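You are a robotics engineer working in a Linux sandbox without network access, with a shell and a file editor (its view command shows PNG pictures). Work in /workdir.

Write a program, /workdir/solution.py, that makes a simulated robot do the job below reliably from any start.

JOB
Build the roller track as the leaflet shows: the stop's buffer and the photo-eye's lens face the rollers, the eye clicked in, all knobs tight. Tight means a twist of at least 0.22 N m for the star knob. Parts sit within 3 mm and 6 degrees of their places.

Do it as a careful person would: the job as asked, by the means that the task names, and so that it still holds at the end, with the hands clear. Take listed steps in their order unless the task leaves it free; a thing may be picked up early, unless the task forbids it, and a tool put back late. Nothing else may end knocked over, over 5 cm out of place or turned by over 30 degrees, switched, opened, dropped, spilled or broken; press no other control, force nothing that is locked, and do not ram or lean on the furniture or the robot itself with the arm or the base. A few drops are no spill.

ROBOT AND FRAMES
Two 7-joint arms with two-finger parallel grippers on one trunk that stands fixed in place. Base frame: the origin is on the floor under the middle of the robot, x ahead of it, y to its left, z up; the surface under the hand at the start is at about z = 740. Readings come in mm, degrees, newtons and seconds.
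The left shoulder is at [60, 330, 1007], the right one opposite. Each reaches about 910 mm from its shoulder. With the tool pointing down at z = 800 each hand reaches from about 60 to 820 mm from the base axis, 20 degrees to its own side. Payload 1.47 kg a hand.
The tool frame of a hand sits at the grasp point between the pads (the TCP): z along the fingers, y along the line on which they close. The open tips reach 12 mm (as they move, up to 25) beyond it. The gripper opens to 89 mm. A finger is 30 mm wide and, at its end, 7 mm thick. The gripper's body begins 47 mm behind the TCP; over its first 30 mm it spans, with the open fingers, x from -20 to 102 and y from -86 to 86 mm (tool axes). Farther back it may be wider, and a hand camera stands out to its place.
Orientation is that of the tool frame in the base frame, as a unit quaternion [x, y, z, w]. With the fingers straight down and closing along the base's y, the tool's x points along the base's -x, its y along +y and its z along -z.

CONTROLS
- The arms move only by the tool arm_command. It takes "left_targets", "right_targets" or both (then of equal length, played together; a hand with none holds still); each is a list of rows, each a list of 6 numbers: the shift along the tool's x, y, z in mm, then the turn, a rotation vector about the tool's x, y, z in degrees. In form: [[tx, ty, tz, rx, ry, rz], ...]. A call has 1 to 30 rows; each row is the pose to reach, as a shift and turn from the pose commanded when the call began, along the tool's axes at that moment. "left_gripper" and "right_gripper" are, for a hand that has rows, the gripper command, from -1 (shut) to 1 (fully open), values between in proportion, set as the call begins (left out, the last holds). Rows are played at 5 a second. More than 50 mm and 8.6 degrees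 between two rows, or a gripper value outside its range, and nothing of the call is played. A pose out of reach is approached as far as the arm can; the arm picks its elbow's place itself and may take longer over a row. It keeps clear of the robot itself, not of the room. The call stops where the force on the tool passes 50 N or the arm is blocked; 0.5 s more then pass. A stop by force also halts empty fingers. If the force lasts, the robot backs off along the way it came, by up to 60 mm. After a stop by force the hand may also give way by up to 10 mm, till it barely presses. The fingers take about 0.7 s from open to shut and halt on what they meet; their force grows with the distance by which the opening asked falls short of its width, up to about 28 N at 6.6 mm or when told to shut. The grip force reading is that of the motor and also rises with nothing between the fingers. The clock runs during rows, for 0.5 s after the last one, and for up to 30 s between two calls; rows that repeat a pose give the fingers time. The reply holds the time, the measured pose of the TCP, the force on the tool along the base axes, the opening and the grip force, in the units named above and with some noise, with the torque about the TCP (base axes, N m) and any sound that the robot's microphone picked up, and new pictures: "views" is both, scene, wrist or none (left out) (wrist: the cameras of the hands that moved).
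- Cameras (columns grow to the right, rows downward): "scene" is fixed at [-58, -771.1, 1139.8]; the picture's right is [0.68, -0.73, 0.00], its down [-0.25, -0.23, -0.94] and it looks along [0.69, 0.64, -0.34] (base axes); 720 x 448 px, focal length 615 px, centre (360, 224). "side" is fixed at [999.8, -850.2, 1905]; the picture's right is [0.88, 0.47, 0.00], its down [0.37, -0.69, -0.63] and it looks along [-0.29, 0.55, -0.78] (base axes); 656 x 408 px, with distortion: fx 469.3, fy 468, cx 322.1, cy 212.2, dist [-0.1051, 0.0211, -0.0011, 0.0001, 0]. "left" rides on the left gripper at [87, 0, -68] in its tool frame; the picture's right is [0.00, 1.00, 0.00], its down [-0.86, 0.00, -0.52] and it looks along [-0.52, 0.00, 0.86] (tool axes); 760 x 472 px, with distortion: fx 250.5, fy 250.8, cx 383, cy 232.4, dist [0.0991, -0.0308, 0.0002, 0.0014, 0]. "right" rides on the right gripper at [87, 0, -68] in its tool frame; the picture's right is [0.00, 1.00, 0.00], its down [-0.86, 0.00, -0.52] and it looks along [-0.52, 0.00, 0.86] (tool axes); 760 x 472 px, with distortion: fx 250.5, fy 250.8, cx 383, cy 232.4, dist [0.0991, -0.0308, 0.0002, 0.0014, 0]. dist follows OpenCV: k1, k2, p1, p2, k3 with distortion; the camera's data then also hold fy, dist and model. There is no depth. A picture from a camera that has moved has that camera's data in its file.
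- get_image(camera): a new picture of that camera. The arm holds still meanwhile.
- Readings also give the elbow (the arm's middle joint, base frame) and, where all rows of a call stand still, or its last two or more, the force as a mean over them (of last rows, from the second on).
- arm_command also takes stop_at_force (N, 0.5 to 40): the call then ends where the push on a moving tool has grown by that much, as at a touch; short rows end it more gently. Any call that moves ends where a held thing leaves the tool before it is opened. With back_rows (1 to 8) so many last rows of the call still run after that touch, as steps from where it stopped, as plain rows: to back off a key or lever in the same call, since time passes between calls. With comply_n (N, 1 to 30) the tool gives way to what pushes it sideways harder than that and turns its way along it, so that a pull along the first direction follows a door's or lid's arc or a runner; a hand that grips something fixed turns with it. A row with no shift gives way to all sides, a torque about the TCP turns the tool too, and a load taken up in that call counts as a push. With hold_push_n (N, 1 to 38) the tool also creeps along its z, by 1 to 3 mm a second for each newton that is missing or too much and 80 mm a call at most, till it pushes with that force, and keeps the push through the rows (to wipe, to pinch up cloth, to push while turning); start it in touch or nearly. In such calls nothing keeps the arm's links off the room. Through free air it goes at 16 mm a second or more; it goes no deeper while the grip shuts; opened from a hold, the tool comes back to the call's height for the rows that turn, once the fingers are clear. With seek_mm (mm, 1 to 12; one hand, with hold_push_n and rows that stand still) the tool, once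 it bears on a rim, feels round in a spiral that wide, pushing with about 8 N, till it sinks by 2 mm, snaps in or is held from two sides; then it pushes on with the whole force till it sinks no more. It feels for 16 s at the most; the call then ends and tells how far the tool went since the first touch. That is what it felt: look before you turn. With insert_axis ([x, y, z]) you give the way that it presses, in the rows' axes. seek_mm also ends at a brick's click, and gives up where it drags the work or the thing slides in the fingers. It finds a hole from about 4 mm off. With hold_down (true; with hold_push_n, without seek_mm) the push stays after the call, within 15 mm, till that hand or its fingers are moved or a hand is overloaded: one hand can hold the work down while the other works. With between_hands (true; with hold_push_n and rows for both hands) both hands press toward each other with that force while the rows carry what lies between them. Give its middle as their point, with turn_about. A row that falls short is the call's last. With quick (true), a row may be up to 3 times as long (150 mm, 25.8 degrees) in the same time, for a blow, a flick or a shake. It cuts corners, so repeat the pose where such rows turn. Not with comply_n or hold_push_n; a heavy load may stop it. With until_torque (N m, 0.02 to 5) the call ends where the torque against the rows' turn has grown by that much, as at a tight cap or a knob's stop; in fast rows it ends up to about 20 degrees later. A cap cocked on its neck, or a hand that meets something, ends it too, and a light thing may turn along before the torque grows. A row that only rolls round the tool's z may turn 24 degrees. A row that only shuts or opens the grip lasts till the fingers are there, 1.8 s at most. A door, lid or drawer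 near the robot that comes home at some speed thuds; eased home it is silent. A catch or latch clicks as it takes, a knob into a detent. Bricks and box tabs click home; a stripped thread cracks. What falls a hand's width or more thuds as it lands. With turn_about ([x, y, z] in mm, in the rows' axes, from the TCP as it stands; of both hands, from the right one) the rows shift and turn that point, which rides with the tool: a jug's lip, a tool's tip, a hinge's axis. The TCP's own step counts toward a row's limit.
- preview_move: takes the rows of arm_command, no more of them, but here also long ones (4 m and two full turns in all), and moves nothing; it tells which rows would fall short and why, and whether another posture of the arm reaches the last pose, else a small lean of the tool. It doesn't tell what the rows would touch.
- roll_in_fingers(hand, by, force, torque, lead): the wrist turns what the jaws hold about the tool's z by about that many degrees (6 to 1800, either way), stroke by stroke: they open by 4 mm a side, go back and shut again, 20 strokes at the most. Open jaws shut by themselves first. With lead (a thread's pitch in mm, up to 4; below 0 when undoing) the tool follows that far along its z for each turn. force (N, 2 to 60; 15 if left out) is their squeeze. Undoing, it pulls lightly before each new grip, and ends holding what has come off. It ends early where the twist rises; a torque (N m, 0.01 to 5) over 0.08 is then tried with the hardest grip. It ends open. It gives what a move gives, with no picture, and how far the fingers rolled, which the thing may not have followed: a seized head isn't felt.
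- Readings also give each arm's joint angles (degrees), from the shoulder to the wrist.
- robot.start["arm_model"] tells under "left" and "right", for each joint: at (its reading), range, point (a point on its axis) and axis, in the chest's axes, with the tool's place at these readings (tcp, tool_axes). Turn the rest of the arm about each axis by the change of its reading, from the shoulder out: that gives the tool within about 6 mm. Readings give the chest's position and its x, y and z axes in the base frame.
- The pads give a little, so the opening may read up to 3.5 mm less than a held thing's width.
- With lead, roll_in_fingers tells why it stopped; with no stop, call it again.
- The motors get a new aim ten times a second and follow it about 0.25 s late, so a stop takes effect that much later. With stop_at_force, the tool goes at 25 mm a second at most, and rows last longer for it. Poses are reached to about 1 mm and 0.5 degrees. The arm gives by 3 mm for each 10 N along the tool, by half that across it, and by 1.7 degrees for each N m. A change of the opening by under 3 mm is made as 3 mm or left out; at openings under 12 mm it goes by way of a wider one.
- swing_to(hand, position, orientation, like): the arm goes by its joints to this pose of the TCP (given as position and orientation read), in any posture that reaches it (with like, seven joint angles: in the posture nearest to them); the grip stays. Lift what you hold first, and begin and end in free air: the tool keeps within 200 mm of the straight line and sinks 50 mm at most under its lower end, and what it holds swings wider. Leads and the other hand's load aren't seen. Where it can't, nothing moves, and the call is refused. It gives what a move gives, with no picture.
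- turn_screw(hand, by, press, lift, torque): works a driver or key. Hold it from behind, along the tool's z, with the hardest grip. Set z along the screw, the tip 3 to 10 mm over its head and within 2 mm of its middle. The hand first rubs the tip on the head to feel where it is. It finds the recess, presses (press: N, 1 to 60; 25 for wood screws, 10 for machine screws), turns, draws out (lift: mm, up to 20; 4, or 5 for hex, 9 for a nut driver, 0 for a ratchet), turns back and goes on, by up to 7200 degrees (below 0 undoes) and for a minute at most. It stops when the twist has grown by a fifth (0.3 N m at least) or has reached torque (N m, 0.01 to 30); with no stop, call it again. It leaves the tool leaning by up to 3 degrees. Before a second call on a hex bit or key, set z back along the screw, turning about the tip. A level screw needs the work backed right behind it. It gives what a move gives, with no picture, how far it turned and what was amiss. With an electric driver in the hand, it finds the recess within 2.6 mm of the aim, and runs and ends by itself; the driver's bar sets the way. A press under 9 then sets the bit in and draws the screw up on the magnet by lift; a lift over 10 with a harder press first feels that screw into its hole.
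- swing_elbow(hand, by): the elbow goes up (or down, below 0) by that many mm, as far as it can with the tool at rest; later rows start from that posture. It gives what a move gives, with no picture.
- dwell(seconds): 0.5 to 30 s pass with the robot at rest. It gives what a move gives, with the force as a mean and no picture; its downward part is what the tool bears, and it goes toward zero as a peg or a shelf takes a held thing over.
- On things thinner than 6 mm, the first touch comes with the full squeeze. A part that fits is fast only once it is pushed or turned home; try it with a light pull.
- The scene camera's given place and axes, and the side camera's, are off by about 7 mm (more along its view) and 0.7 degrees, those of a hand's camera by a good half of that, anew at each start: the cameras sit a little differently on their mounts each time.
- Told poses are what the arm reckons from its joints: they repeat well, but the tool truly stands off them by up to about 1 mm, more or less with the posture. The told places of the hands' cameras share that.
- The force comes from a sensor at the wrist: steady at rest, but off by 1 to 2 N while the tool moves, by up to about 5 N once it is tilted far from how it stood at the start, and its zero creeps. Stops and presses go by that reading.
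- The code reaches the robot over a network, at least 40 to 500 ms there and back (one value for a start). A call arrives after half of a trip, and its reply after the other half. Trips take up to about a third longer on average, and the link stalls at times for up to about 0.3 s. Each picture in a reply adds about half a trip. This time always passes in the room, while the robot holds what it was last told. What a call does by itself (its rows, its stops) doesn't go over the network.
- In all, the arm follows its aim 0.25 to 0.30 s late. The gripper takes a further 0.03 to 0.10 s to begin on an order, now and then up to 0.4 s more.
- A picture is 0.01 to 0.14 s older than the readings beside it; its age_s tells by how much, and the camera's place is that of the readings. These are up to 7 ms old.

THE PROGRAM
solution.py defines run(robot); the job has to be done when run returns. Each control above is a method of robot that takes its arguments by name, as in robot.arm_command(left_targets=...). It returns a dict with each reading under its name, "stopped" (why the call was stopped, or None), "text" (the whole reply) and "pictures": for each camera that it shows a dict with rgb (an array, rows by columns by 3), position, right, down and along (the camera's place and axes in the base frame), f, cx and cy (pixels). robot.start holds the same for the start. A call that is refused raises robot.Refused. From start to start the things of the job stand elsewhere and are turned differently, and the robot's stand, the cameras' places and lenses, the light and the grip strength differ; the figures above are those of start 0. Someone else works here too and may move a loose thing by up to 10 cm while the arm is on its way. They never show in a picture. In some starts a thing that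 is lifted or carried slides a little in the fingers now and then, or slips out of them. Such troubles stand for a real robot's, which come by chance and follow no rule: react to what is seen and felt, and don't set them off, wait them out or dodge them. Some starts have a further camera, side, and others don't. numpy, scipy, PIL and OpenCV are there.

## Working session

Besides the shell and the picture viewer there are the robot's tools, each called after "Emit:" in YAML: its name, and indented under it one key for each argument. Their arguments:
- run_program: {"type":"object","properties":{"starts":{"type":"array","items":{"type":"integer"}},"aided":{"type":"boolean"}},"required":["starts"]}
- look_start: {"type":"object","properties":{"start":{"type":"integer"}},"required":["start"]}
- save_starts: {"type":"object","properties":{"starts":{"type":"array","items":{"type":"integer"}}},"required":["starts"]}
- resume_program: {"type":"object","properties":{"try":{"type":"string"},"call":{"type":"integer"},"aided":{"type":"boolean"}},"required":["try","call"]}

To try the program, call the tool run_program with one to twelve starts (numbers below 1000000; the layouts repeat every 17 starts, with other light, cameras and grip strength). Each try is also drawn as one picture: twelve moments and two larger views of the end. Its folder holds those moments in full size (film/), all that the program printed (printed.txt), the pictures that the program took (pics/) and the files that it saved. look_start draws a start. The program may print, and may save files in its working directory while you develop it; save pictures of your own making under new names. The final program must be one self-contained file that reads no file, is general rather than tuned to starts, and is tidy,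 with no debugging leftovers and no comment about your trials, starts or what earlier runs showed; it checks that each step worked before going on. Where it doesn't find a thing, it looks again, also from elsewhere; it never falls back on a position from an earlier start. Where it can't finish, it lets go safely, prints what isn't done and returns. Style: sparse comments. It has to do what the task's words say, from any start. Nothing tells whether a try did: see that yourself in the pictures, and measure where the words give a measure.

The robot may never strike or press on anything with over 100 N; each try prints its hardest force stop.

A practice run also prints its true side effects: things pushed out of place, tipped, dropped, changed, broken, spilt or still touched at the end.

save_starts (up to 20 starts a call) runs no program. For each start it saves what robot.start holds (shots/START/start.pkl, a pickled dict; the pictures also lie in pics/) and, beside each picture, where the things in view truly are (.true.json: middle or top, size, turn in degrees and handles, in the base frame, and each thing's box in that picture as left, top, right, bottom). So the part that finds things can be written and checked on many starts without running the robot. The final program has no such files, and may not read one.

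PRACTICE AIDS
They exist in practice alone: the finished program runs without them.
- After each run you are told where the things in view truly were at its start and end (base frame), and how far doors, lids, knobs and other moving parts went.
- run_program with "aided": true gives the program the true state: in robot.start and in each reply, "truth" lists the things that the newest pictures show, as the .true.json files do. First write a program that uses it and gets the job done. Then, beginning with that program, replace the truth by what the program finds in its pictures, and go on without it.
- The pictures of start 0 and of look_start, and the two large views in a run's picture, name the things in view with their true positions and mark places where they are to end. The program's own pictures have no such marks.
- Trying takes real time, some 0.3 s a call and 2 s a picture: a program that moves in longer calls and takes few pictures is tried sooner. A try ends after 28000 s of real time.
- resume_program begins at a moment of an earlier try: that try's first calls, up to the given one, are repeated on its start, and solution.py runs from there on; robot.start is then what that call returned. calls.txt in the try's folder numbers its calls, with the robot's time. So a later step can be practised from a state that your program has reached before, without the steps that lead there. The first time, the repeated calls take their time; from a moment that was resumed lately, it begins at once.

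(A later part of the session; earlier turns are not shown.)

```bash
cd /workdir && cat src/d_arm.py src/e_plan.py
```

```text
# ---------------------------------------------------------------- arms

UPPER_ARM, FOREARM, WRIST = (293.0, 52.5), (342.5, 77.5), (247.0, 76.0)
FULL_OPEN = 88.7


class Arm:
    def __init__(self, robot, name):
        self.robot, self.name = robot, name
        self.side = 1 if name == "left" else -1
        self.signs = np.array([-self.side, 1] * 3 + [-self.side])
        self.shoulder = np.add(robot.start["chest position"], robot.start["arm_model"][name]["point"][0])
        self.mount, self.bench_tone = np.eye(4), np.array([0.31, -0.03, 4.7])
        self.read(robot.start)
        self.aim, self.readings, self.opening, self.idle_force = self.pose, 1, FULL_OPEN, self.force
        self.load, self.held, self.load_width, self.clicked = None, None, 0.0, False

    def read(self, reply):
        self.reply = reply
        self.pose = shift(reply[self.name + "_position"])
        self.pose[:3, :3] = Rotation.from_quat(reply[self.name + "_orientation"]).as_matrix()
        self.joints = np.array(reply[self.name + "_joint angles"]) * self.signs
        self.width = reply[self.name + "_gripper_width"]
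        self.force = np.array(reply.get(self.name + "_mean force", reply[self.name + "_force"]), float)
        self.torque = np.array(reply[self.name + "_wrist_torque"], float)

    def solve(self, poses):
        """Joint angles with the arm in the plane of the tool's axis, and the reach that is left."""
        axis = poses[..., :3, 2]
        flange = poses[..., :3, 3] - WRIST[0] * axis - self.shoulder
        out = unit(flange - dot(flange, axis)[..., None] * axis)
        wrist = flange - WRIST[1] * out
        upper, fore = np.hypot(*UPPER_ARM), np.hypot(*FOREARM)
        span = np.clip(norm(wrist), 100, upper + fore - 0.1)
        back = np.degrees(np.arccos((upper ** 2 + span ** 2 - fore ** 2) / (2 * upper * span))
                          + np.arctan2(UPPER_ARM[1], UPPER_ARM[0]))
        ahead = np.degrees(np.arccos((fore ** 2 + span ** 2 - upper ** 2) / (2 * fore * span))
                           + np.arctan2(FOREARM[1], FOREARM[0]))
        pitch = np.degrees(np.arctan2(norm(wrist[..., :2]), wrist[..., 2]))
        bend = np.degrees(np.arctan2(dot(wrist, out), dot(wrist, axis)))
        joints = [bearing(wrist), pitch - back, 0 * span, back + ahead, 0 * span, bend - ahead,
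                  angle_about(axis, out, poses[..., :3, 0])]
        return np.stack(joints, axis=-1), upper + fore - norm(wrist)

    def strain(self, poses):
        """How awkward the poses are for the arm; infinite where it cannot take them."""
        joints, spare = self.solve(poses)
        across = np.cross(Z, unit((poses[..., :3, 3] - self.shoulder) * [1, 1, 0]))
        sideways, roll = np.abs(dot(poses[..., :3, 2], across)), np.abs(joints[..., 6])
        fine = (spare > 4) & (joints[..., 3] < 168) & (sideways < 0.7) & (roll < 150)
        fine &= poses[..., 1, 3] * self.side > -230
        cost = (np.maximum(30 - spare, 0) / 12) ** 2 + (roll / 125) ** 4 + (sideways / 0.4) ** 2
        return np.where(fine, cost + (np.maximum(20 - joints[..., 5], 0) / 30) ** 2, np.inf)

    def in_reach(self, pose):
        """The pose, drawn toward the shoulder as far as needed."""
        inward = unit((self.shoulder - pose[:3, 3]) * [1, 1, 0])
        while self.solve(pose)[1] < 4 and dot(self.shoulder - pose[:3, 3], inward) > 300:
            pose = shift(3 * inward) @ pose
        return pose

    def outline(self):
        """Points on the hand and its load, in the tool's frame."""
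        points = hand_points(round(self.width / 10) * 10, 3)
        return np.vstack(points + ((apply(self.held, self.load.kind.cloud),) if self.load else ()))

    def send(self, rows, **options):
        options[self.name + "_gripper"] = float(np.clip(2 * self.opening / FULL_OPEN - 1, -1, 1))
        options[self.name + "_targets"] = np.round(rows, 3).tolist()
        try:
            self.read(self.robot.arm_command(**options))
        except self.robot.Refused as refusal:
            log("  refused", refusal)  # dev
            raise Setback("a move was refused")
        self.clicked |= "snap" in self.reply["text"] or "click" in self.reply["text"]
        for l in self.reply["text"].split("\n"):  # dev
            if "heard" in l or "out of reach" in l or "clear" in l: log("  text", l[:150])  # dev
        return self.reply["stopped"]

    def expect(self, pose=None):
        """Keeps track of the commanded pose, which stops and short reaches reset unseen."""
        if pose is None or "out of reach" in self.reply["text"] and norm((pose - self.pose)[:3, 3]) > 2:
            self.aim, self.readings = self.pose, 1
        elif norm(self.force - self.idle_force) > 4:
            self.aim = pose
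        else:
            self.readings = min(self.readings + 1, 6) if norm((pose - self.pose)[:3, 3]) < 2.5 else 1
            self.aim = blend(pose, self.pose, 1 / self.readings)

    def follow(self, poses, **options):
        """Plays the poses as rows; tells whether all were played."""
        for first in range(0, len(poses), 30):
            batch = poses[first:first + 30]
            steps = [inv(self.aim) @ pose for pose in batch]
            if self.send([np.r_[step[:3, 3], rotvec_of(step)] for step in steps], **options):
                self.expect()
                log("  stop", self.name, self.reply["stopped"][:110], self.pose[:3, 3], self.force)  # dev
                return False
            self.expect(batch[-1])
        return True

    def line(self, start, goal, step):
        count = int(max(norm((goal - start)[:3, 3]) / step, norm(rotvec_of(inv(start) @ goal)) / 8)) + 1
        return [blend(start, goal, (i + 1) / count) for i in range(count)]

    def move(self, goal, step=40, rest=1, **options):
        return self.follow(self.line(self.aim, goal, step) + [goal] * rest, **options)

    def confirm(self, goal, tolerance):
        if norm((goal - self.pose)[:3, 3]) > tolerance:
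            raise Setback("the hand did not get there")

    def grip(self, opening, rows=2):
        self.opening = opening
        self.follow([self.aim] * rows)

    def lower(self, goal, force, slow_at=()):
        """Goes down until it meets that force, slowly near the given heights over the goal."""
        start, poses = self.aim, []
        total = height = max(norm((goal - start)[:3, 3]), 0.1)
        while height > 0:
            height -= 1.5 if any(-3 < height - h < 6 for h in slow_at) else 4.5
            poses.append(blend(goal, start, max(height, 0) / total))
        free = self.follow(poses, stop_at_force=force)
        if free and norm((self.aim - self.pose)[:3, 3]) > 2:
            self.ease()
        return free

    def lift(self, height):
        """Goes up slowly; tells whether the load came along without resisting."""
        return self.lower(self.in_reach(raised(self.aim, height)), 14)

    def ease(self):
        """Takes back the push with which the hand bears on something."""
        self.move(self.pose, 5)

    def look(self):
        self.follow([self.aim], views="wrist")
        self.idle_force = self.force
        snapshot("look")  # dev
        return View(self, self.reply["pictures"][self.name])

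    def sweep(self, start, goal):
        """A straight way that turns the hand the way round that its last joint allows."""
        (lean0, yaw0), (lean1, yaw1) = lean_and_yaw(start), lean_and_yaw(goal)
        here, there = self.solve(np.array([start, goal]))[0]
        expected = (there - here) @ [1, 0, 0, 0, 0, 0, -1]
        yaw = expected + wrap(yaw1 - yaw0 - expected)
        travel = (goal - start)[:3, 3]
        count = int(max(norm(travel) / 38, (abs(yaw) + norm(lean1 - lean0)) / 8)) + 1
        return [shift(start[:3, 3] + travel * s) @ turn(lean0 + (lean1 - lean0) * s)
                @ turn(Z * (yaw0 + yaw * s)) @ DOWN for s in np.linspace(0, 1, count + 1)[1:]]

    def swing(self, goal):
        """Goes to a pose in free air and takes the elbow-up posture there."""
        with suppress(self.robot.Refused):
            self.read(self.robot.swing_to(
                hand=self.name, position=goal[:3, 3].tolist(),
                orientation=Rotation.from_matrix(goal[:3, :3]).as_quat().tolist(),
                like=(self.solve(goal)[0] * self.signs).tolist()))
            self.expect()

    def raise_elbow(self):
        """Rows let the elbow drift sideways, which would bring a joint to its end."""
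        if abs(self.joints[2]) > 30:
            log("  elbow", self.name, self.joints.round())  # dev
            with suppress(self.robot.Refused):
                self.read(self.robot.swing_elbow(hand=self.name, by=300))
                self.expect(self.aim)
        if abs(self.joints[2]) > 65:
            log("  elbow flipped", self.name, self.joints.round())  # dev
            high = self.in_reach(raised(self.aim, max(1040 - self.aim[2, 3], 0)))
            if self.move(high):
                self.swing(high)

    def home(self):
        return tool_pose([370, 400 * self.side, 1000], 180, 15)


# ---------------------------------------------------------------- room to move

GRID, GRID_CORNER, GRID_SHAPE = 2.0, np.array([0.0, -900.0]), (900, 650)
HAND_BOXES = (((-24, -52, -100), (24, 52, -46)), ((-38, -54, -150), (38, 54, -100)), ((-48, -48, -290), (48, 48, -150)),
              ((-63, -20, -133), (-30, 20, -88)), ((30, -7, -140), (90, 7, -90)), ((70, -17, -104), (112, 17, -62)))
FINGER_STEPS = ((15, 7, 0, 11), (15, 12.5, 11, 38), (14, 21, 38, 50), (14, 33, 50, 62), (8, 50, 62, 95))
LEAST_PLAY, HOVER, REGRASP_COST = 3.5, 60.0, 7.0

Move = namedtuple("Move", "cost body arm grasp source target final")


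def skin(low, high, step):
    axes = [np.linspace(a, b, int((abs(b - a) - 0.1) / step) + 2) for a, b in zip(low, high)]
    points = np.array(list(product(*axes)))
    return points[((points == low) | (points == high)).any(1)]


@lru_cache(None)
def hand_points(width, play):
    """Points on the fingers, open by that much on each side of the width, and on the rest of the hand."""
    tip, inner = tip_length(width), width / 2
    steps = [skin((-half, side * inner, tip - high), (half, side * (inner + play + thick), tip - low), 7.6 + low / 7)
             for half, thick, low, high in FINGER_STEPS for side in (-1, 1)]
    return np.vstack(steps[:4]), np.vstack(steps[4:] + [skin(*box, 17 if box[0][2] > -200 else 32) for box in HAND_BOXES])


class Relief:
    """The heights of the things on the bench, widened by 0, 2, 6 and 12 mm."""

    def __init__(self, bodies):
        self.heights = np.zeros(GRID_SHAPE, np.float32)
        solids = [apply(body.pose, solid) for body in bodies for solid in body.kind.shape.solids]
        for solid in sorted(solids, key=lambda points: points[:, 2].max()):
            paint(self.heights, (solid[:, :2] - GRID_CORNER) / GRID, float(solid[:, 2].max() - BENCH))
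        self.layers = cv2.merge([grown(self.heights, radius) for radius in (0, 1, 3, 6)])

    def gaps(self, poses, points):
        """For each pose and widening, the least height of the points over the things."""
        gaps = [np.zeros((0, 4))]
        for first in range(0, len(poses), 300):
            rows = np.float32(shift(-GRID_CORNER, -BENCH) @ poses[first:first + 300])
            x, y, z = (rows[:, i] @ np.float32(np.c_[points, np.ones(len(points))].T) for i in range(3))
            under = cv2.remap(self.layers, x / GRID, y / GRID, cv2.INTER_NEAREST)
            gaps.append(np.stack([(z - under[..., i]).min(1) for i in range(4)], axis=1))
        return np.vstack(gaps)

    def crowding(self, tools, width, play=LEAST_PLAY):
        """How tight it is for the hand at these poses; infinite where it would touch something."""
        fingers, bulk = (self.gaps(tools, points) for points in hand_points(width, play))
        cost = (fingers < [3, 1.5, 1.5, 1.5]) @ [1, 5, 1.5, 0.3] + (bulk < [0, 0, 3, 10]) @ [0, 0, 6, 1.5]
        return np.where((fingers[:, 0] > 1.5) & (bulk[:, 1] > 2), cost, np.inf)


def grasp_options(arms, kind, pose, relief, rise, most=12):
    """For each arm and grasp of the part at this pose: the cost, and the twin of the pose to use."""
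    tools = pose @ kind.twins @ kind.grasps[:, None]
    steep = tools[..., 2, 2] < -0.48
    costs = np.full((len(arms),) + steep.shape, np.inf)
    for arm, cost in zip(arms, costs):
        strain = np.maximum(arm.strain(tools[steep]), arm.strain(raised(tools[steep], rise)))
        cost[steep] = strain + (tools[steep][:, 2, 1] / 0.3) ** 2
        cost[cost > np.sort(cost, axis=1)[:, :most][:, -1:]] = np.inf
    for width in np.unique(kind.widths):
        chosen = np.isfinite(costs).any(0) & (kind.widths == width)[:, None]
        costs[:, chosen] += relief.crowding(tools[chosen], width)
    return costs.min(2).ravel(), costs.argmin(2).ravel()


def free_places(arms, kind, rests, relief, outline):
    """Poses in which the part can be put down on the bench for a new grasp."""
    blocked = np.ones(GRID_SHAPE, np.uint8)
    paint(blocked, (outline - GRID_CORNER) / GRID, 0)
    from_edge = cv2.distanceTransform(1 - blocked, cv2.DIST_L2, 3) * GRID
    room = cv2.distanceTransform((relief.heights == 0).astype(np.uint8), cv2.DIST_L2, 3) * GRID
    spots = np.array(list(product(range(280, 780, 15), range(-540, 541, 15))), float)
    distances = np.array([norm(spots - arm.shoulder[:2]) for arm in arms])
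    merit = (np.minimum(sample(room, (spots - GRID_CORNER) / GRID)[0], 80)
             - 0.15 * np.clip(distances.max(0) - 620, 0, 250) - 0.4 * np.maximum(distances.min(0) - 600, 0))
    spots, places = spots[np.argsort(-merit)], []
    for rest in rests:
        upright = kind.axis is not None and abs(rest[2, :3] @ kind.axis) > 0.99
        for yaw in [0] if upright else range(0, 360, 45):
            footprint = apply(turn(Z * yaw) @ rest, kind.cloud)[:, :2]
            cells = (spots[:, None] + footprint - GRID_CORNER) / GRID
            free = spots[(sample(room, cells).min(1) > 14) & (sample(from_edge, cells).min(1) > 12)]
            for _ in range(16 if upright else 8):
                if len(free):
                    places.append(shift(free[0], 0) @ turn(Z * yaw) @ rest)
                    free = free[norm(free - free[0]) > 75]
    return places


def plan_move(arms, body, goals, relief, places=(), later=None, skew=0):
    """The first move of the cheapest way to one of the goals, with new grasps at the given places.

    With the relief of a later time, the part is only put aside for then. With a skew, the
    closing fingers turn it by that angle."""
    kind, count = body.kind, len(body.kind.grasps)
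    handling = (kind.costs + body.wariness).ravel() + REGRASP_COST
    skewed = about(body.middle(), turn(Z * skew)) @ body.pose
    start, start_twins = grasp_options(arms, kind, skewed, relief, HOVER)
    ends = [grasp_options(arms, kind, goal, later or relief, kind.entry + 12) for goal in goals]
    ends += [grasp_options(arms, kind, place, later or relief, HOVER, 4) for place in places]
    costs, twins = map(np.array, zip(*ends))
    to_go = np.r_[np.zeros(len(goals)), np.full(len(places), np.inf)]
    for _ in range(3):
        to_go = np.minimum(to_go, (costs + handling + (costs + to_go[:, None]).min(0)).min(1))
    totals = start + handling + costs + to_go[:, None]
    totals[:len(goals)] += np.inf if later or skew else 0
    end, choice = np.unravel_index(totals.argmin(), totals.shape)
    return Move(totals[end, choice], body, arms[choice // count], choice % count,
                inv(body.pose) @ skewed @ kind.twins[start_twins[choice]],
                [*goals, *places][end] @ kind.twins[twins[end, choice]], end < len(goals))
```

```bash
cd /workdir && sed -n 1,370p src/f_job.py
```

```text
# ---------------------------------------------------------------- the job

FRAME_SLACK, ASKEW_SLACK = [3, 3, 0.4, 0.06, 0.06, 1.5], [8, 8, 8, 8, 8, 10]
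STOP_TORQUE, PROOF_TORQUE, PITCH, KNOB_WIDTH = 0.36, 0.3, 1.25, 37.3
TRIES = 10
SEARCH_OFFSETS = ((0, 0, 0), (0, 0, 0), (0.9, 0, 0), (-0.9, 0, 0), (0, 0.9, 0), (0, -0.9, 0), (0, 0, 0.5), (0, 0, -0.5),
                  (1.3, 1.3, 0), (-1.3, -1.3, 0), (1.3, -1.3, 0), (-1.3, 1.3, 0))


class Unfinished(Exception):
    """The job cannot be finished."""


def cheapest(moves):
    return min(moves, key=lambda move: move.cost)


class Job:
    def __init__(self, robot):
        self.arms = [Arm(robot, name) for name in ("left", "right")]
        self.bodies, self.frame, self.outline = [], None, None
        self.working, self.move, self.step = None, None, 0

    def loose(self, *kinds):
        return [body for body in self.bodies if body.kind in kinds and body.seat is None]

    def missing(self, kind):
        return kind.count - sum(body.kind is kind for body in self.bodies)

    def others(self, body):
        return [other for other in self.bodies if other is not body]

    def relief(self, without=None):
        return Relief(self.others(without))

    # ------------------------------------------------------------ getting about

    def route(self, arm, goal):
        """A way to the goal that keeps the hand and its load clear of everything."""
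        relief, points = self.relief(arm.load), arm.outline()
        best, best_gap = None, -np.inf
        for inward, height in product((0, 70, 140, 220), range(800, 1085, 25)):
            corners = []
            for pose in (arm.aim, goal):
                pull = inward * unit((arm.shoulder - pose[:3, 3]) * [1, 1, 0]) * (pose[0, 3] > 560)
                corners.append(arm.in_reach(shift(pull + Z * max(height - pose[2, 3], 0)) @ pose))
            across = [arm.in_reach(pose) for pose in arm.sweep(*corners)]
            fine = np.array([blend(a, b, s) for a, b in zip(corners[:1] + across, across) for s in (0.3, 0.65, 1)])
            slopes = np.array([blend(a, b, s) for a, b in zip((arm.aim, goal), corners) for s in np.arange(1, 9) / 8])
            floor = relief.gaps(np.array([arm.aim, goal]), points)[:, 0].min()
            gap = min(relief.gaps(fine, points)[:, 3].min() - 12,
                      (fine[:, 2] @ np.c_[points, np.ones(len(points))].T).min() - BENCH - 48,
                      relief.gaps(slopes, points)[:, 0].min() - min(floor, 5) + 1)
            if gap > best_gap:
                best_gap, best = gap, [pose for a, b in zip(corners[:1] + across, across) for pose in arm.line(a, b, 45)]
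                if norm((corners[0] - arm.aim)[:3, 3]) > 2:
                    best = arm.line(arm.aim, corners[0], 35) + corners[:1] + best
                if norm((corners[1] - goal)[:3, 3]) > 2:
                    best = best + corners[1:] + arm.line(corners[1], goal, 25)
            if gap > 0:
                break
        log("  route", arm.name, goal[:3, 3], "inward", inward, "height", height, "gap", best_gap, len(best))  # dev
        if best_gap < -15:
            raise Setback("there is no clear way")
        return best + [goal]

    def travel(self, arm, goal, opening=None):
        if self.working not in (None, arm):
            self.park(self.working)
        self.working = arm
        if opening is not None:
            arm.opening = opening
        arm.raise_elbow()
        arrived = arm.follow(self.route(arm, goal))
        self.check_load(arm)
        if not arrived:
            raise Setback("the hand was stopped on its way")
        arm.confirm(goal, 15)

    def park(self, arm):
        self.travel(arm, arm.home())
        if abs(arm.joints[2]) > 15:
            arm.swing(arm.home())

    def check_load(self, arm):
        if arm.load:
            arm.load.pose = arm.pose @ arm.held
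            if abs(arm.width - arm.load_width) > 4:
                raise Setback(f"the {arm.load.kind.name} slipped out")

    # ------------------------------------------------------------ looking

    def overview(self, arm, extra=False):
        side = arm.side
        if extra:
            return [tool_pose([260, 480 * side, 930], 180, 5), tool_pose([480, 560 * side, 920], 180 + 30 * side, 25),
                    tool_pose([720, 480 * side, 900], 180, 35), tool_pose([330, 150 * side, 930], 180 - 60 * side, 10)]
        return [tool_pose([500, 400 * side, 950], 180, 25), tool_pose([650, 400 * side, 950], 180, 33),
                tool_pose([470, 130 * side, 960], 180 - 20 * side, 25)]

    def frame_view(self, arm, place):
        x, y, side = place[0], place[1], arm.side
        return [tool_pose([x - 40, y + 60 * side, 940], 90 * side, 10),
                tool_pose([x - 40, y + 120 * side, 940], -90 * side, 10),
                tool_pose([x, y + 40 * side, 930], 180 - 25 * side, 25),
                tool_pose([x + 50, y + 100 * side, 915], 180 - 25 * side, 30)]

    def tour(self, arm, poses):
        """Pictures from those of the poses that the hand can get to."""
        views, relief, points = [], self.relief(), np.vstack(hand_points(FULL_OPEN, 3))
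        for pose in map(arm.in_reach, poses):
            with suppress(Setback):
                gap = relief.gaps(pose[None], points)[0, 3]
                self.travel(arm, arm.in_reach(raised(pose, max(12 - gap, 0))), FULL_OPEN)
                views.append(arm.look())
        return views

    def survey(self):
        views = []
        for arm in self.arms:
            arm.swing(arm.home())
            views.append(arm.look())
        for arm in self.arms:
            views += self.tour(arm, self.overview(arm))
            places = [pose[:3, 3] for pose in frame_hunches(views)] or [(500, 0)]
            views += self.tour(arm, self.frame_view(arm, places[0]))
        for arm in self.arms[::-1]:
            if not self.find_frame(views):
                views += self.tour(arm, self.overview(arm, True))
        if not self.find_frame(views):
            raise Unfinished("the track frame was not found")
        x, y = self.frame.pose[:2, 3]
        self.bodies += find(LEAFLET, views, self.bodies, 1, (np.array([x + 100, y - 400]), np.array([x + 600, y + 400])))
        self.bodies += find(RACK, views, self.bodies, 1)
        self.outline = bench_outline(views)
        self.find_parts(views)
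        for arm in self.arms[::-1]:
            if any(self.missing(kind) for kind in PARTS):
                views += self.tour(arm, self.overview(arm, True))
                self.find_parts(views)
        for body in self.loose(*PARTS):
            body.oriented = body.oriented or orient(body, views, self.bodies)
            refit(body, nearest_views(views, body.middle()) or views, self.bodies, resting_slack(body.kind))
        for body in self.bodies: log("have", body.kind.name, body.middle(), bearing(body.pose[:, 0]))  # dev

    def find_frame(self, views):
        guesses = [] if self.frame else [Body(FRAME, pose) for pose in frame_hunches(views)]
        guesses.sort(key=lambda body: -fit(body, views, [], resting_slack(), (20, 14, 10, 7)))
        for frame in guesses:
            score = calibrate(frame, views, [], (14, 10, 7, 4, 2.5, 2))
            log("frame", score, frame.pose[:3, 3], bearing(frame.pose[:, 0]))  # dev
            if score > 0.62:
                self.frame, self.bodies = frame, [frame]
                break
            for view in views:
                view.arm.mount = np.eye(4)
                view.place(10)
        return self.frame is not None

    def find_parts(self, views):
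        for kind in PARTS:
            if self.missing(kind):
                usual = kind.rests[:2 if kind in (STEEL, RUBBER) else 1]
                self.bodies += find(kind, views, self.bodies, self.missing(kind), rests=usual)

    def locate(self, body, views):
        """Brings a loose part's pose up to date; gives how well it fits the pictures."""
        before, others = body.pose, self.others(body)
        score = refit(body, views, others, resting_slack())
        if score < 0.3:
            body.pose = before
        for rival in find(body.kind, views, others, 1, around(body.middle(), 130)) if score < 0.62 else ():
            better = refit(rival, views, others, resting_slack())
            log("  rival", body.kind.name, score, better, rival.middle() - body.middle())  # dev
            if better > max(score + 0.08, 0.5):
                body.pose, body.oriented, score = rival.pose, rival.oriented, better
        return score

    def inspect(self, place):
        """Looks at a place from three sides and locates the loose parts that lie there."""
        arm = min(self.arms, key=lambda arm: norm(arm.shoulder - place))
        ahead = shift(place[:2], 0) @ turn(Z * bearing(place - arm.shoulder))
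        views = self.tour(arm, [ahead @ tool_pose([-50 - abs(yaw) / 3, -1.3 * yaw, 895], 180 + yaw, 22)
                                for yaw in (-50, 0, 50)])
        for body in self.loose(*PARTS):
            near = nearest_views(views, body.middle())
            if near and norm(apply(body.pose, body.kind.cloud)[:, :2] - place[:2]).min() < 140:
                before = body.middle()  # dev
                self.locate(body, near)
                log("  inspected", body.kind.name, body.middle(), body.middle() - before)  # dev
        return views

    def search(self, kind, near=None):
        """Looks for a missing part, first near the given place and then all over the bench."""
        def spotted(views, area=WORK_AREA):
            found = views and (find(kind, views, self.bodies, self.missing(kind), area)
                               or find(kind, views, self.bodies, 1, area, slack=ASKEW_SLACK))
            log("search", kind.name, [(body.middle(), rotvec_of(body.pose).round()) for body in found])  # dev
            for body in found:
                self.bodies.append(body)
                body.oriented = body.oriented or orient(body, views, self.bodies)
            return found

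        if near is not None and spotted(self.inspect(near), around(near, 260)):
            return
        for arm in sorted(self.arms, key=lambda arm: arm is not self.working):
            for poses in (self.overview(arm), self.frame_view(arm, self.frame.pose[:3, 3]), self.overview(arm, True)):
                if spotted(self.tour(arm, poses)):
                    return

    def look_for(self, body):
        self.bodies.remove(body)
        self.search(body.kind, body.middle())

    def place_frame(self, pose):
        self.frame.pose = levelled(pose)
        for body in self.bodies:
            if body.seat is not None:
                body.pose = self.frame.pose @ body.seat

    def find_frame_again(self):
        arm, before = self.working, self.frame.pose
        views = self.tour(arm, [tool_pose(before[:3, 3] + [-60, 60 * arm.side, 250], 180 + yaw, 20) for yaw in (-40, 0, 40)])
        trials = [(0.5, before)]
        for pose in [before] + frame_hunches(views, around(before[:3, 3], 330)) if views else ():
            for reaches in ((20, 14), (10, 7), (4, 2.5, 2)):
                self.place_frame(pose)
                score, pose = fit(self.frame, views, self.bodies, resting_slack(), reaches), self.frame.pose
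            trials.append((score, pose))
        score, pose = max(trials, key=lambda trial: trial[0])
        log("frame again", score, (inv(before) @ pose)[:3, 3], rotvec_of(inv(before) @ pose))  # dev
        self.place_frame(pose)

    def track_frame(self, view):
        """Refines the frame's place, and gives it as this view shows it."""
        before = self.frame.pose
        score = fit(self.frame, [view], self.bodies, FRAME_SLACK, (8, 4, 2.5, 2))
        log("  frame", score, (inv(before) @ self.frame.pose)[:3, 3], rotvec_of(inv(before) @ self.frame.pose))  # dev
        if score < 0.45:
            self.frame.pose = before
            self.find_frame_again()
            raise Setback("the frame was not where it had been")
        seen = self.frame.pose
        self.place_frame(seen)
        return seen

    def measure_load(self, arm):
        """Finds how the part sits between the fingers; gives the picture."""
        view = arm.look()
        self.check_load(arm)
        body = arm.load
        score = fit_in_hand(body, view, apply(arm.pose, Z * (tip_length(arm.load_width) - 6)))
        log("  load", score, body.middle() - apply(arm.pose @ arm.held, body.kind.middle), rotvec_of(inv(arm.pose) @ body.pose @ inv(arm.held)))  # dev
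        if score > 0.45:
            arm.held = inv(arm.pose) @ body.pose
        body.pose = arm.pose @ arm.held
        return view

    def identify(self, body):
        """Looks at a part from its corners until it is known which way round it lies."""
        views, relief = [], self.relief()
        for yaw in bearing(body.pose[:, 1]) + np.array([45, 225, 135, 315, 0, 180, 90, 270]):
            options = [(arm, shift(body.middle()) @ turn(Z * yaw) @ tool_pose([back, 0, height], 0, lean))
                       for arm in self.arms for back, height, lean in
                       ((0, 70, 0), (0, 70, -15), (30, 90, 0), (-60, 90, -15), (-170, 80, 60))]
            costs = [arm.strain(pose) + relief.crowding(pose[None], FULL_OPEN, 10)[0] for arm, pose in options]
            arm, pose = options[np.argmin(costs)]
            new = self.tour(arm, [pose]) if np.isfinite(min(costs)) else []
            views += new
            if new and self.locate(body, views) < 0.4:
                self.look_for(body)
                raise Setback(f"the {body.kind.name} was not where it had been")
            if new and orient(body, views, self.bodies):
                break
        body.oriented = True

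    # ------------------------------------------------------------ handling

    def widest_play(self, body, tool, width):
        relief = self.relief(body)
        least = relief.crowding(tool[None], width)[0]
        for play in (14, 9, 6):
            if width + 2 * play < FULL_OPEN and relief.crowding(tool[None], width, play)[0] <= least + 0.5 < np.inf:
                return play
        return LEAST_PLAY

    def pick(self, move):
        arm, body, kind = move.arm, move.body, move.body.kind
        grasp, width = kind.grasps[move.grasp], kind.widths[move.grasp]
        planned, self.move = body.pose @ move.source @ grasp, move
        self.travel(arm, raised(planned, HOVER), FULL_OPEN)
        score = self.locate(body, [arm.look()])
        tool = body.pose @ move.source @ grasp
        log("  seen", kind.name, score, (tool - planned)[:3, 3], rotvec_of(tool @ inv(planned)))  # dev
        if score < 0.3 or norm((tool - planned)[:3, 3]) > 12 or norm(rotvec_of(inv(planned) @ tool)) > 10:
            self.move = None
            if score < 0.3:
                self.look_for(body)
            raise Setback(f"the {kind.name} was not where it had been")
        arm.opening = width + 2 * self.widest_play(body, tool, width)
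        arm.move(raised(tool, 40), rest=2)
        if not arm.lower(tool, 7):
            raise Setback("the fingers met something")
        arm.confirm(tool, 3.5)
        arm.grip(0, 3)
        log("  gripped", arm.width, (arm.pose - tool)[:3, 3], arm.force)  # dev
        if abs(arm.width - width + 1) > 3:
            raise Setback(f"the fingers missed the {kind.name}")
        arm.load, arm.held, arm.load_width = body, inv(grasp), width
        on_frame = apply(body.pose, kind.cloud)[:, 2].min() > BENCH + 20
        free = arm.lift(kind.entry + 10 if on_frame else 15)
        mischief(self, arm)  # dev
        self.check_load(arm)
        if not free:
            self.let_go(arm)
            raise Setback(f"the {kind.name} is stuck")

    def let_go(self, arm):
        body, closing = arm.load, arm.pose[:3, 1]
        body.pose = arm.pose @ arm.held
        arm.load = None
        arm.grip(arm.load_width + 2 * min(6, self.widest_play(body, arm.pose, arm.load_width)))
        arm.move(arm.in_reach(shift(45 * unit(Z - closing * closing[2])) @ arm.aim), 15, 0)

    def put_down(self, arm, place):
        self.travel(arm, raised(place @ inv(arm.held), HOVER))
        self.measure_load(arm)
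        tool = place @ inv(arm.held)
        arm.move(raised(tool, 45))
        arm.lower(raised(tool, -12), 4, (12,))
        self.check_load(arm)
        log("  put down", (arm.pose - tool)[:3, 3], arm.force)  # dev
        if arm.pose[2, 3] - tool[2, 3] > 8:
            self.measure_load(arm)
            if arm.load.middle()[2] > apply(place, arm.load.kind.middle)[2] + 8:
                raise Setback("the place is not free")
        body = arm.load
        self.let_go(arm)
        body.pose = shift(body.middle()[:2] - apply(place, body.kind.middle)[:2], 0) @ place

    def set_aside(self, arm):
        """Puts the load on a free place that the present grasp allows."""
        body, relief = arm.load, self.relief(arm.load)
        places = np.array([place @ twin for place in self.staging_places(body, relief, True)
                           for twin in body.kind.twins]).reshape(-1, 4, 4)
        tools = places @ inv(arm.held)
        costs = np.maximum(arm.strain(tools), arm.strain(raised(tools, HOVER))) + (tools[:, 2, 1] / 0.15) ** 2
        costs += 6 * (1 + tools[:, 2, 2]) + 5 * (np.abs(places[:, 2, 2]) < 0.9)
        costs += 9 * (norm(tools[:, :2, 3] - arm.pose[:2, 3]) < 30)
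        best = np.argsort(costs)[:300]
        costs = costs[best] + relief.crowding(tools[best], arm.load_width)
        if not np.isfinite(costs).any():
            raise Setback(f"there is no place for the {body.kind.name}")
        self.put_down(arm, places[best[costs.argmin()]])

    def line_up(self, arm, seat):
        """Brings the load over its seat; gives the tool's pose for seating it."""
        name, entry = arm.load.kind.name, arm.load.kind.entry
        tool = self.frame.pose @ seat @ inv(arm.held)
        heights = [entry + 12] * 3
        if norm((tool - arm.aim)[:2, 3]) > 25:
            heights[:0] = [entry + h for h in (32, 26, 20) if np.isfinite(arm.strain(raised(tool, entry + h)))][:1]
        for height in heights:
            planned = tool
            if norm((planned - arm.aim)[:2, 3]) > 25:
                self.travel(arm, raised(planned, height))
            else:
                arm.move(raised(planned, height), 15)
            tool = self.track_frame(self.measure_load(arm)) @ seat @ inv(arm.held)
            moved, turned = norm((tool - planned)[:3, 3]), norm(rotvec_of(inv(tool) @ planned))
```

```bash
cd /workdir && sed -n 371,700p src/f_job.py; cat dev/head.py dev/build.py dev/ed.py dev/lg
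```

```text
            if moved > 4 or turned > 4:
                room = self.relief(arm.load).crowding(raised(tool, 3)[None], arm.load_width, 1)[0]
                if turned > 20 or not np.isfinite(room + arm.strain(raised(tool, entry + 6))):
                    raise Setback(f"the {name} has slid too far in the fingers")
            elif height == heights[-1]:
                break
        arm.move(raised(tool, entry + 6), 15)
        self.check_load(arm)
        arm.confirm(raised(tool, entry + 6), 3.5)
        log("  above", inv(self.frame.pose)[:3, :3] @ (arm.pose - tool)[:3, 3], rotvec_of(arm.pose @ inv(tool)))  # dev
        return tool

    def click_in(self, arm):
        """Pushes down ever harder until the load is heard to snap in."""
        touch = arm.aim
        for depth in range(10, 50, 4):
            if arm.clicked or (arm.force - arm.idle_force)[2] > 36:
                break
            arm.move(raised(touch, -depth), 4, 3)
            log("  pushed", depth, arm.pose[2, 3] - touch[2, 3], arm.force, arm.clicked)  # dev
        arm.ease()
        return arm.clicked

    def insert(self, arm, seat):
        body, kind = arm.load, arm.load.kind
        for x, y, yaw in SEARCH_OFFSETS:
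            tool, arm.clicked = self.line_up(arm, shift(x, y, 0) @ seat @ turn(seat[2, :3] * yaw)), False
            arm.lower(raised(tool, -6), 6, (kind.entry + 6, 6))
            left = arm.pose[2, 3] - tool[2, 3]
            log("  lowered", (x, y, yaw), "left", left, "of", kind.entry, inv(self.frame.pose)[:3, :3] @ (arm.pose - tool)[:3, 3], arm.force, arm.torque)  # dev
            self.check_load(arm)
            if left > kind.caught and abs(left - kind.entry) > 3:
                self.measure_load(arm)
                left = body.middle()[2] - apply(self.frame.pose @ seat, kind.middle)[2]
            if left < kind.caught and (kind is not EYE or self.click_in(arm)):
                return
            self.check_load(arm)
            if not arm.lift(max(kind.entry + 8 - left, 8)):
                break
        raise Setback(f"the {kind.name} does not go in")

    def sits(self, arm, body, seat):
        """Looks for the part at its seat and over it; gives how well it was seen, and whether it is seated."""
        for rise in (0, 40):
            if rise:
                arm.move(arm.in_reach(raised(arm.aim, rise)))
            view = arm.look()
            goal, trials = self.track_frame(view) @ seat, []
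            for height in (0, 0.5 * body.kind.entry, body.kind.entry):
                if not trials or trials[0][0] < 0.62:
                    body.pose = raised(goal, height)
                    score = refit(body, [view], self.bodies, [3, 3, 3, 2, 2, 12 if body.kind is KNOB else 2])
                    trials.append((score - 0.1 * (height > 0), body.pose))
            score, body.pose = max(trials, key=lambda trial: trial[0])
            off, askew = norm(body.middle() - apply(goal, body.kind.middle)), norm(rotvec_of(inv(goal) @ body.pose))
            log("  verify", body.kind.name, score, body.middle() - apply(goal, body.kind.middle), rotvec_of(inv(goal) @ body.pose))  # dev
            if score > 0.42 and off < 3 and askew < 5:
                return score, True
        return score, False

    def mount(self, move, seat):
        arm, body = move.arm, move.body
        self.insert(arm, inv(self.frame.pose) @ move.target)
        self.let_go(arm)
        body.step, body.seat = self.step, seat
        score, seated = self.sits(arm, body, seat)
        if seated or body.kind is EYE:
            body.pose = self.frame.pose @ seat
            return
        body.step = body.seat = self.move = None
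        if score < 0.42:
            self.look_for(body)
        raise Setback(f"the {body.kind.name} does not sit right")

    # ------------------------------------------------------------ knobs

    def best_stroke(self, knob):
        """The arm, grasp, first yaw and angle with which the knob is turned quickest."""
        relief, yaws, strokes = self.relief(knob), np.arange(0, -360, -4), []
        for arm, lean in product(self.arms, (0, 8, 15, 22, 30)):
            grasp = tool_pose((0, 0, 22), 0, lean) @ shift(0, 0, 8 - tip_length(KNOB_WIDTH))
            tools = np.array([shift(knob.pose[:3, 3]) @ turn(Z * yaw) @ grasp for yaw in yaws])
            fine = np.isfinite(arm.strain(raised(tools, 25)) + relief.crowding(raised(tools, -7), KNOB_WIDTH, 5))
            for first in np.nonzero(fine & ~np.roll(fine, 1))[0]:
                angle = 4 * np.roll(fine, -first).argmin() - 8
                pace = angle / (5 + abs(angle) / (20 if lean else 60)) * (1 + 0.1 * (arm is self.working))
                strokes += [(pace, arm, grasp, yaws[first] - 2, angle)] * int(angle > 20)
        if not strokes:
            raise Setback("the star knob is out of reach")
        return max(strokes, key=lambda stroke: stroke[0])[1:]

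    def holds_twist(self, arm, grasp):
        """Grips the knob anew and twists it slowly; tells whether it bears the proof torque."""
        def twist():
            return (arm.torque - np.cross((arm.pose @ inv(grasp) - arm.pose)[:3, 3], arm.force) / 1000)[2]

        arm.grip(KNOB_WIDTH + 10, 3)
        idle = twist()
        arm.grip(0, 3)
        for _ in range(12):
            arm.move(arm.aim @ inv(grasp) @ turn(-2 * Z) @ grasp, rest=2)
            log("  twist", twist() - idle, arm.force, arm.torque)  # dev
            if twist() - idle > PROOF_TORQUE:
                return True
        return False

    def tighten(self, knob):
        arm, grasp, yaw, angle = self.best_stroke(knob)
        log("  strokes", arm.name, lean_and_yaw(grasp)[0], yaw, angle)  # dev
        quick = 23.5 if grasp[2, 2] < -0.999 else 8

        def start():
            return shift(knob.pose[:3, 3]) @ turn(Z * yaw) @ grasp

        def turned(pose, a, b, step):
            count = int(np.ceil(abs(b - a) / step))
            return [pose @ inv(grasp) @ turn(-Z * t) @ grasp for t in np.linspace(a, b, count + 1)[1:]]

        def turned_since(pose):
            return (20 - bearing((grasp @ inv(pose) @ arm.pose @ inv(grasp))[:, 0])) % 360 - 20

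        self.travel(arm, raised(start(), 35), KNOB_WIDTH + 14)
        self.track_frame(arm.look())
        arm.move(raised(start(), 25))
        if not arm.lower(start(), 7):
            raise Setback("the fingers met something")
        for _ in range(int(3600 / angle) + 2):
            arm.confirm(start(), 4)
            arm.grip(0)
            if arm.width < 20:
                knob.step = knob.seat = None
            if abs(arm.width - KNOB_WIDTH) > 3.5:
                raise Setback("the fingers missed the star knob")
            arm.move(raised(arm.aim, -1.2), rest=0)
            first = arm.aim
            fast = np.clip((knob.seat[2, 3] - KNOB_TIGHT - 1) / PITCH * 360, 0, angle)
            stopped = not arm.follow(turned(first, 0, fast, quick) + turned(first, fast, angle, 8), until_torque=STOP_TORQUE)
            tight = stopped and self.holds_twist(arm, grasp)
            reached = turned_since(first)
            log("  turned", reached, knob.seat[2, 3] - reached / 360 * PITCH, arm.width, arm.force, arm.torque, tight)  # dev
            arm.grip(KNOB_WIDTH + 10, 1)
            knob.seat = shift(knob.seat[:2, 3], max(KNOB_TIGHT, knob.seat[2, 3] - reached / 360 * PITCH))
            knob.pose = self.frame.pose @ knob.seat
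            if tight:
                arm.move(arm.in_reach(raised(arm.aim, 40)), 15, 0)
                home = shift(knob.seat[:2, 3], KNOB_TIGHT)
                if knob.seat[2, 3] < KNOB_TIGHT + 1 or self.sits(arm, knob, home)[1]:
                    knob.seat, knob.pose = home, self.frame.pose @ home
                    return
                raise Setback("the star knob binds above its seat")
            arm.follow(turned(arm.aim, 0, -reached, quick) + [start()])
        raise Setback("the star knob does not get tight")

    # ------------------------------------------------------------ steps

    def staging_places(self, body, relief, every_rest=False):
        kind = body.kind
        rests = kind.rests if every_rest else [kind.resting(np.eye(4))]
        if body.pose[2, 2] < 0.9 and kind is EYE:
            rests = rests + [kind.resting(body.pose)]
        return free_places(self.arms, kind, rests, relief, self.outline)

    def choose_move(self, kind, goal):
        reliefs = {body: self.relief(body) for body in self.loose(kind)}
        best = cheapest(plan_move(self.arms, body, [goal], relief) for body, relief in reliefs.items())
        for every_rest, skews in ((False, [0]), (True, [0, 15, -15, 28, -28] if kind is EYE else [0])):
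            for (body, relief), skew in product(reliefs.items(), skews):
                if best.cost > (1000 if every_rest else 2 * REGRASP_COST + 4):
                    places = self.staging_places(body, relief, every_rest)
                    best = cheapest([best, plan_move(self.arms, body, [goal], relief, places, skew=skew)])
        return best

    def shift_to(self, body, rest):
        """Moves a loose part to any other free place, where it is let go in the given pose."""
        places = free_places(self.arms, body.kind, [rest], self.relief(), self.outline)
        move = places and plan_move(self.arms, body, places, self.relief(body))
        if not move or not np.isfinite(move.cost):
            return False
        log("shift", body.kind.name, move.arm.name, move.cost, move.target[:3, 3])  # dev
        self.pick(move)
        self.put_down(move.arm, move.target)
        return True

    def free_up(self, kind):
        """Tips over a part that lies the wrong way up, or else clears a neighbour away from it."""
        for body in self.loose(kind):
            usual = (body.pose @ kind.twins)[:, 2, 2].max() > 0.9
            if kind.brink is not None and not usual and self.shift_to(body, kind.brink):
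                return self.look_for(body)
        pairs = [(cdist(apply(body.pose, kind.cloud), apply(other.pose, other.kind.cloud)).min(), other)
                 for body in self.loose(kind) for other in self.loose(*PARTS) if other is not body]
        for distance, other in sorted(pairs, key=lambda pair: pair[0]):
            if distance < 50 and self.shift_to(other, other.kind.resting(other.pose)):
                return
        body = self.loose(kind)[0]
        self.look_for(body)
        raise Setback(f"the {kind.name} cannot be gripped")

    def make_room(self):
        """Puts aside the parts that could no longer be gripped once this step is done."""
        kind, seat = STEPS[self.step]
        coming = Body(kind, self.frame.pose @ seat)
        for later_kind, later_seat in dict(STEPS[self.step + 1:]).items():
            for body in self.loose(later_kind):
                now, later = self.relief(body), Relief(self.others(body) + [coming])
                costs = [(grasp_options(self.arms, later_kind, body.pose, relief, HOVER)[0]
                          + np.tile(later_kind.costs, 2)).min() for relief in (now, later)]
                if costs[1] > costs[0] + REGRASP_COST:
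                    move = plan_move(self.arms, body, [self.frame.pose @ later_seat], now,
                                     self.staging_places(body, later), later)
                    log("aside", later_kind.name, costs, move.cost, move.target[:3, 3])  # dev
                    if np.isfinite(move.cost):
                        self.pick(move)
                        self.put_down(move.arm, move.target)

    def advance(self, kind, seat):
        """Makes one move toward mounting a part."""
        if not self.loose(kind):
            self.search(kind)
        if not self.loose(kind):
            raise Setback(f"no {kind.name} was found")
        for body in self.loose(kind):
            if not body.oriented:
                self.identify(body)
        move = self.choose_move(kind, self.frame.pose @ seat)
        log("move", kind.name, seat[:3, 3], move.arm.name, "cost", move.cost, "from", move.body.middle(), "to", move.target[:3, 3], "lean", norm(lean_and_yaw(move.target @ kind.grasps[move.grasp])[0]))  # dev
        if not np.isfinite(move.cost):
            self.free_up(kind)
        else:
            self.pick(move)
            self.mount(move, seat) if move.final else self.put_down(move.arm, move.target)
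        self.move = None

    def do_step(self):
        kind, seat = STEPS[self.step]
        if kind is STOP:
            self.make_room()
        for _ in range(6):
            mounted = [body for body in self.bodies if body.step == self.step]
            if mounted:
                return self.tighten(mounted[0]) if kind is KNOB else None
            self.advance(kind, seat)
        raise Setback(f"the {kind.name} cannot be brought to its seat")

    def empty_hand(self):
        """Puts down what the working hand holds and lifts it clear; gives a part that it has lost."""
        arm = self.working
        body = arm.load
        if body:
            arm.grip(0, 3)
            body.pose = arm.pose @ arm.held
            if abs(arm.width - arm.load_width) < 4:
                return self.set_aside(arm) if arm.lift(body.kind.entry + 10) else self.let_go(arm)
            arm.load = None
        arm.grip(min(arm.width + 8 * (arm.opening == 0), FULL_OPEN))
        arm.move(arm.in_reach(raised(arm.aim, 50)), 15, 0)
        return body

    def recover(self):
        move, self.move = self.move, None
        held = self.working.load
        if move:
            grasps = move.body.kind.grasps
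            alike = np.einsum("gij,ij->g", grasps[:, :3, :3], grasps[move.grasp, :3, :3]) > 2.99
            move.body.wariness[self.arms.index(move.arm)] += 1 + 2 * alike
        lost = self.empty_hand()
        if lost:
            self.look_for(lost)
        elif move and not held and move.body in self.loose(*PARTS):
            self.look_for(move.body) if move.body.wariness.max() > 3 else self.inspect(move.body.middle())

    def build(self):
        first = resume(self)  # dev
        if first is None:  # dev
          self.survey()
        while self.step < len(STEPS):
            snapshot("step")  # dev
            for attempt in range(TRIES):
                try:
                    if attempt:
                        self.recover()
                    self.do_step()
                    break
                except Setback as setback:
                    trouble = setback
                    log("SETBACK", setback); print(self.step, setback)  # dev
            else:
                raise Unfinished(trouble)
            self.step += 1

    def retire(self):
        """Leaves the hands empty and clear of the work."""
        arm = self.working
        for _ in range(3):
            with suppress(Setback):
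                if self.step < len(STEPS):
                    self.empty_hand()
                return self.park(arm)
        with suppress(Setback):
            if arm.load:
                arm.lower(raised(arm.aim, BENCH - arm.aim[2, 3]), 4)
                self.let_go(arm)
            arm.move(arm.in_reach(raised(arm.aim, max(1000 - arm.aim[2, 3], 0))))


def run(robot):
    job = Job(robot)
    JOB[:] = [job]  # dev
    try:
        job.build()
    except (Unfinished, Setback) as trouble:
        print(f"Stopped, as {trouble}. Not done:", ", ".join(kind.name for kind, _ in STEPS[job.step:]))
    if job.working:
        job.retire()
import numpy as np
np.set_printoptions(precision=2, suppress=True, linewidth=220)
LOG = []
def log(*a):
    s = ' '.join(f'{x:.2f}' if isinstance(x, (float, np.floating)) else str(x) for x in a)
    for f in LOG: f(s)
JOB = []
def state_of(j):
    return dict(bodies=[(b.kind.name, b.pose, b.seat, b.oriented, b.step) for b in j.bodies], outline=j.outline, step=getattr(j, 'step', None), working=j.working and j.working.name,
                arms=[{k: (j.bodies.index(v) if k == 'load' and v in j.bodies else None if k == 'load' else v) for k, v in vars(a).items() if k not in ('robot', 'reply')} for a in j.arms])
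def restore(j, st):
    KN = {k.name: k for k in (FRAME, RACK, LEAFLET) + PARTS}
    j.bodies = []
    for n, P, seat, o, *k in st['bodies']:
        b = Body(KN[n], P); b.seat, b.oriented, b.step = seat, o, (k or [None])[0]; j.bodies.append(b)
    j.step = st['step'] or 0
    j.frame = j.bodies[0] if j.bodies else None; j.outline = st['outline']
    for a, d in zip(j.arms, st['arms']):
        vars(a).update(d); a.load = None if d['load'] is None else j.bodies[d['load']]
    j.working = {a.name: a for a in j.arms}.get(st['working'])
def snapshot(tag):
    import pickle
    if JOB and hasattr(JOB[0].arms[0].robot, 'n'):
        with open('state.pkl', 'ab') as f: pickle.dump((JOB[0].arms[0].robot.n, tag, state_of(JOB[0])), f)
def states(run):
    import pickle
    out = []
    with open(run + '/state.pkl', 'rb') as f:
        while True:
            try: out.append(pickle.load(f))
            except Exception: return out
def resume(j):
    import os
    if j.arms[0].robot.start.get('time', 0) < 1: return None
    here = np.array(j.arms[0].robot.start['left_position'] + j.arms[0].robot.start['right_position'])
    for line in open('/workdir/dev/resume.txt'):
        run, n = line.split()
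        st = [s for k, t, s in states('/workdir/runs/' + run) if k == int(n) and t == 'step'][0]
        if np.abs(np.r_[st['arms'][0]['pose'][:3, 3], st['arms'][1]['pose'][:3, 3]] - here).max() < 3:
            restore(j, st); return st['step']


def mischief(job, arm): pass
import sys,glob,re
mode=sys.argv[1]; extra=sys.argv[2:]
src=''.join(open(f).read() for f in sorted(glob.glob('/workdir/src/*.py')))
if mode=='final':
    src='\n'.join(l for l in src.split('\n') if not l.endswith('# dev'))
    src=src.replace(' as refusal:',':').replace('          self.survey()','        self.survey()')
    open('/workdir/solution.py','w').write(src.rstrip()+'\n')
else:
    src=open('/workdir/dev/head.py').read()+src+''.join(open(f).read() for f in extra)
    open('/workdir/dev/sol.py','w').write(src)
    if mode=='dev': open('/workdir/solution.py','w').write(src+open('/workdir/dev/tail.py').read())
def edit(p, pairs):
    p='/workdir/src/'+p; s=open(p).read()
    for a,b in pairs:
        assert s.count(a)==1,(p,a,s.count(a))
        s=s.replace(a,b)
    open(p,'w').write(s)
#!/bin/bash
# lg RUN FROM TO
awk -v a=${2:-0} -v b=${3:-99999} '{n=substr($1,2)+0; if(n>=a&&n<=b) print}' /workdir/runs/$1/log.txt | grep -v "${4:-   ? \|have\|route\|  stop .*changed by\|frame 0.[6-9]\|elbow\|above\|calibrated}" | sed 's/  */ /g; s/array//g' | cut -c1-170
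```

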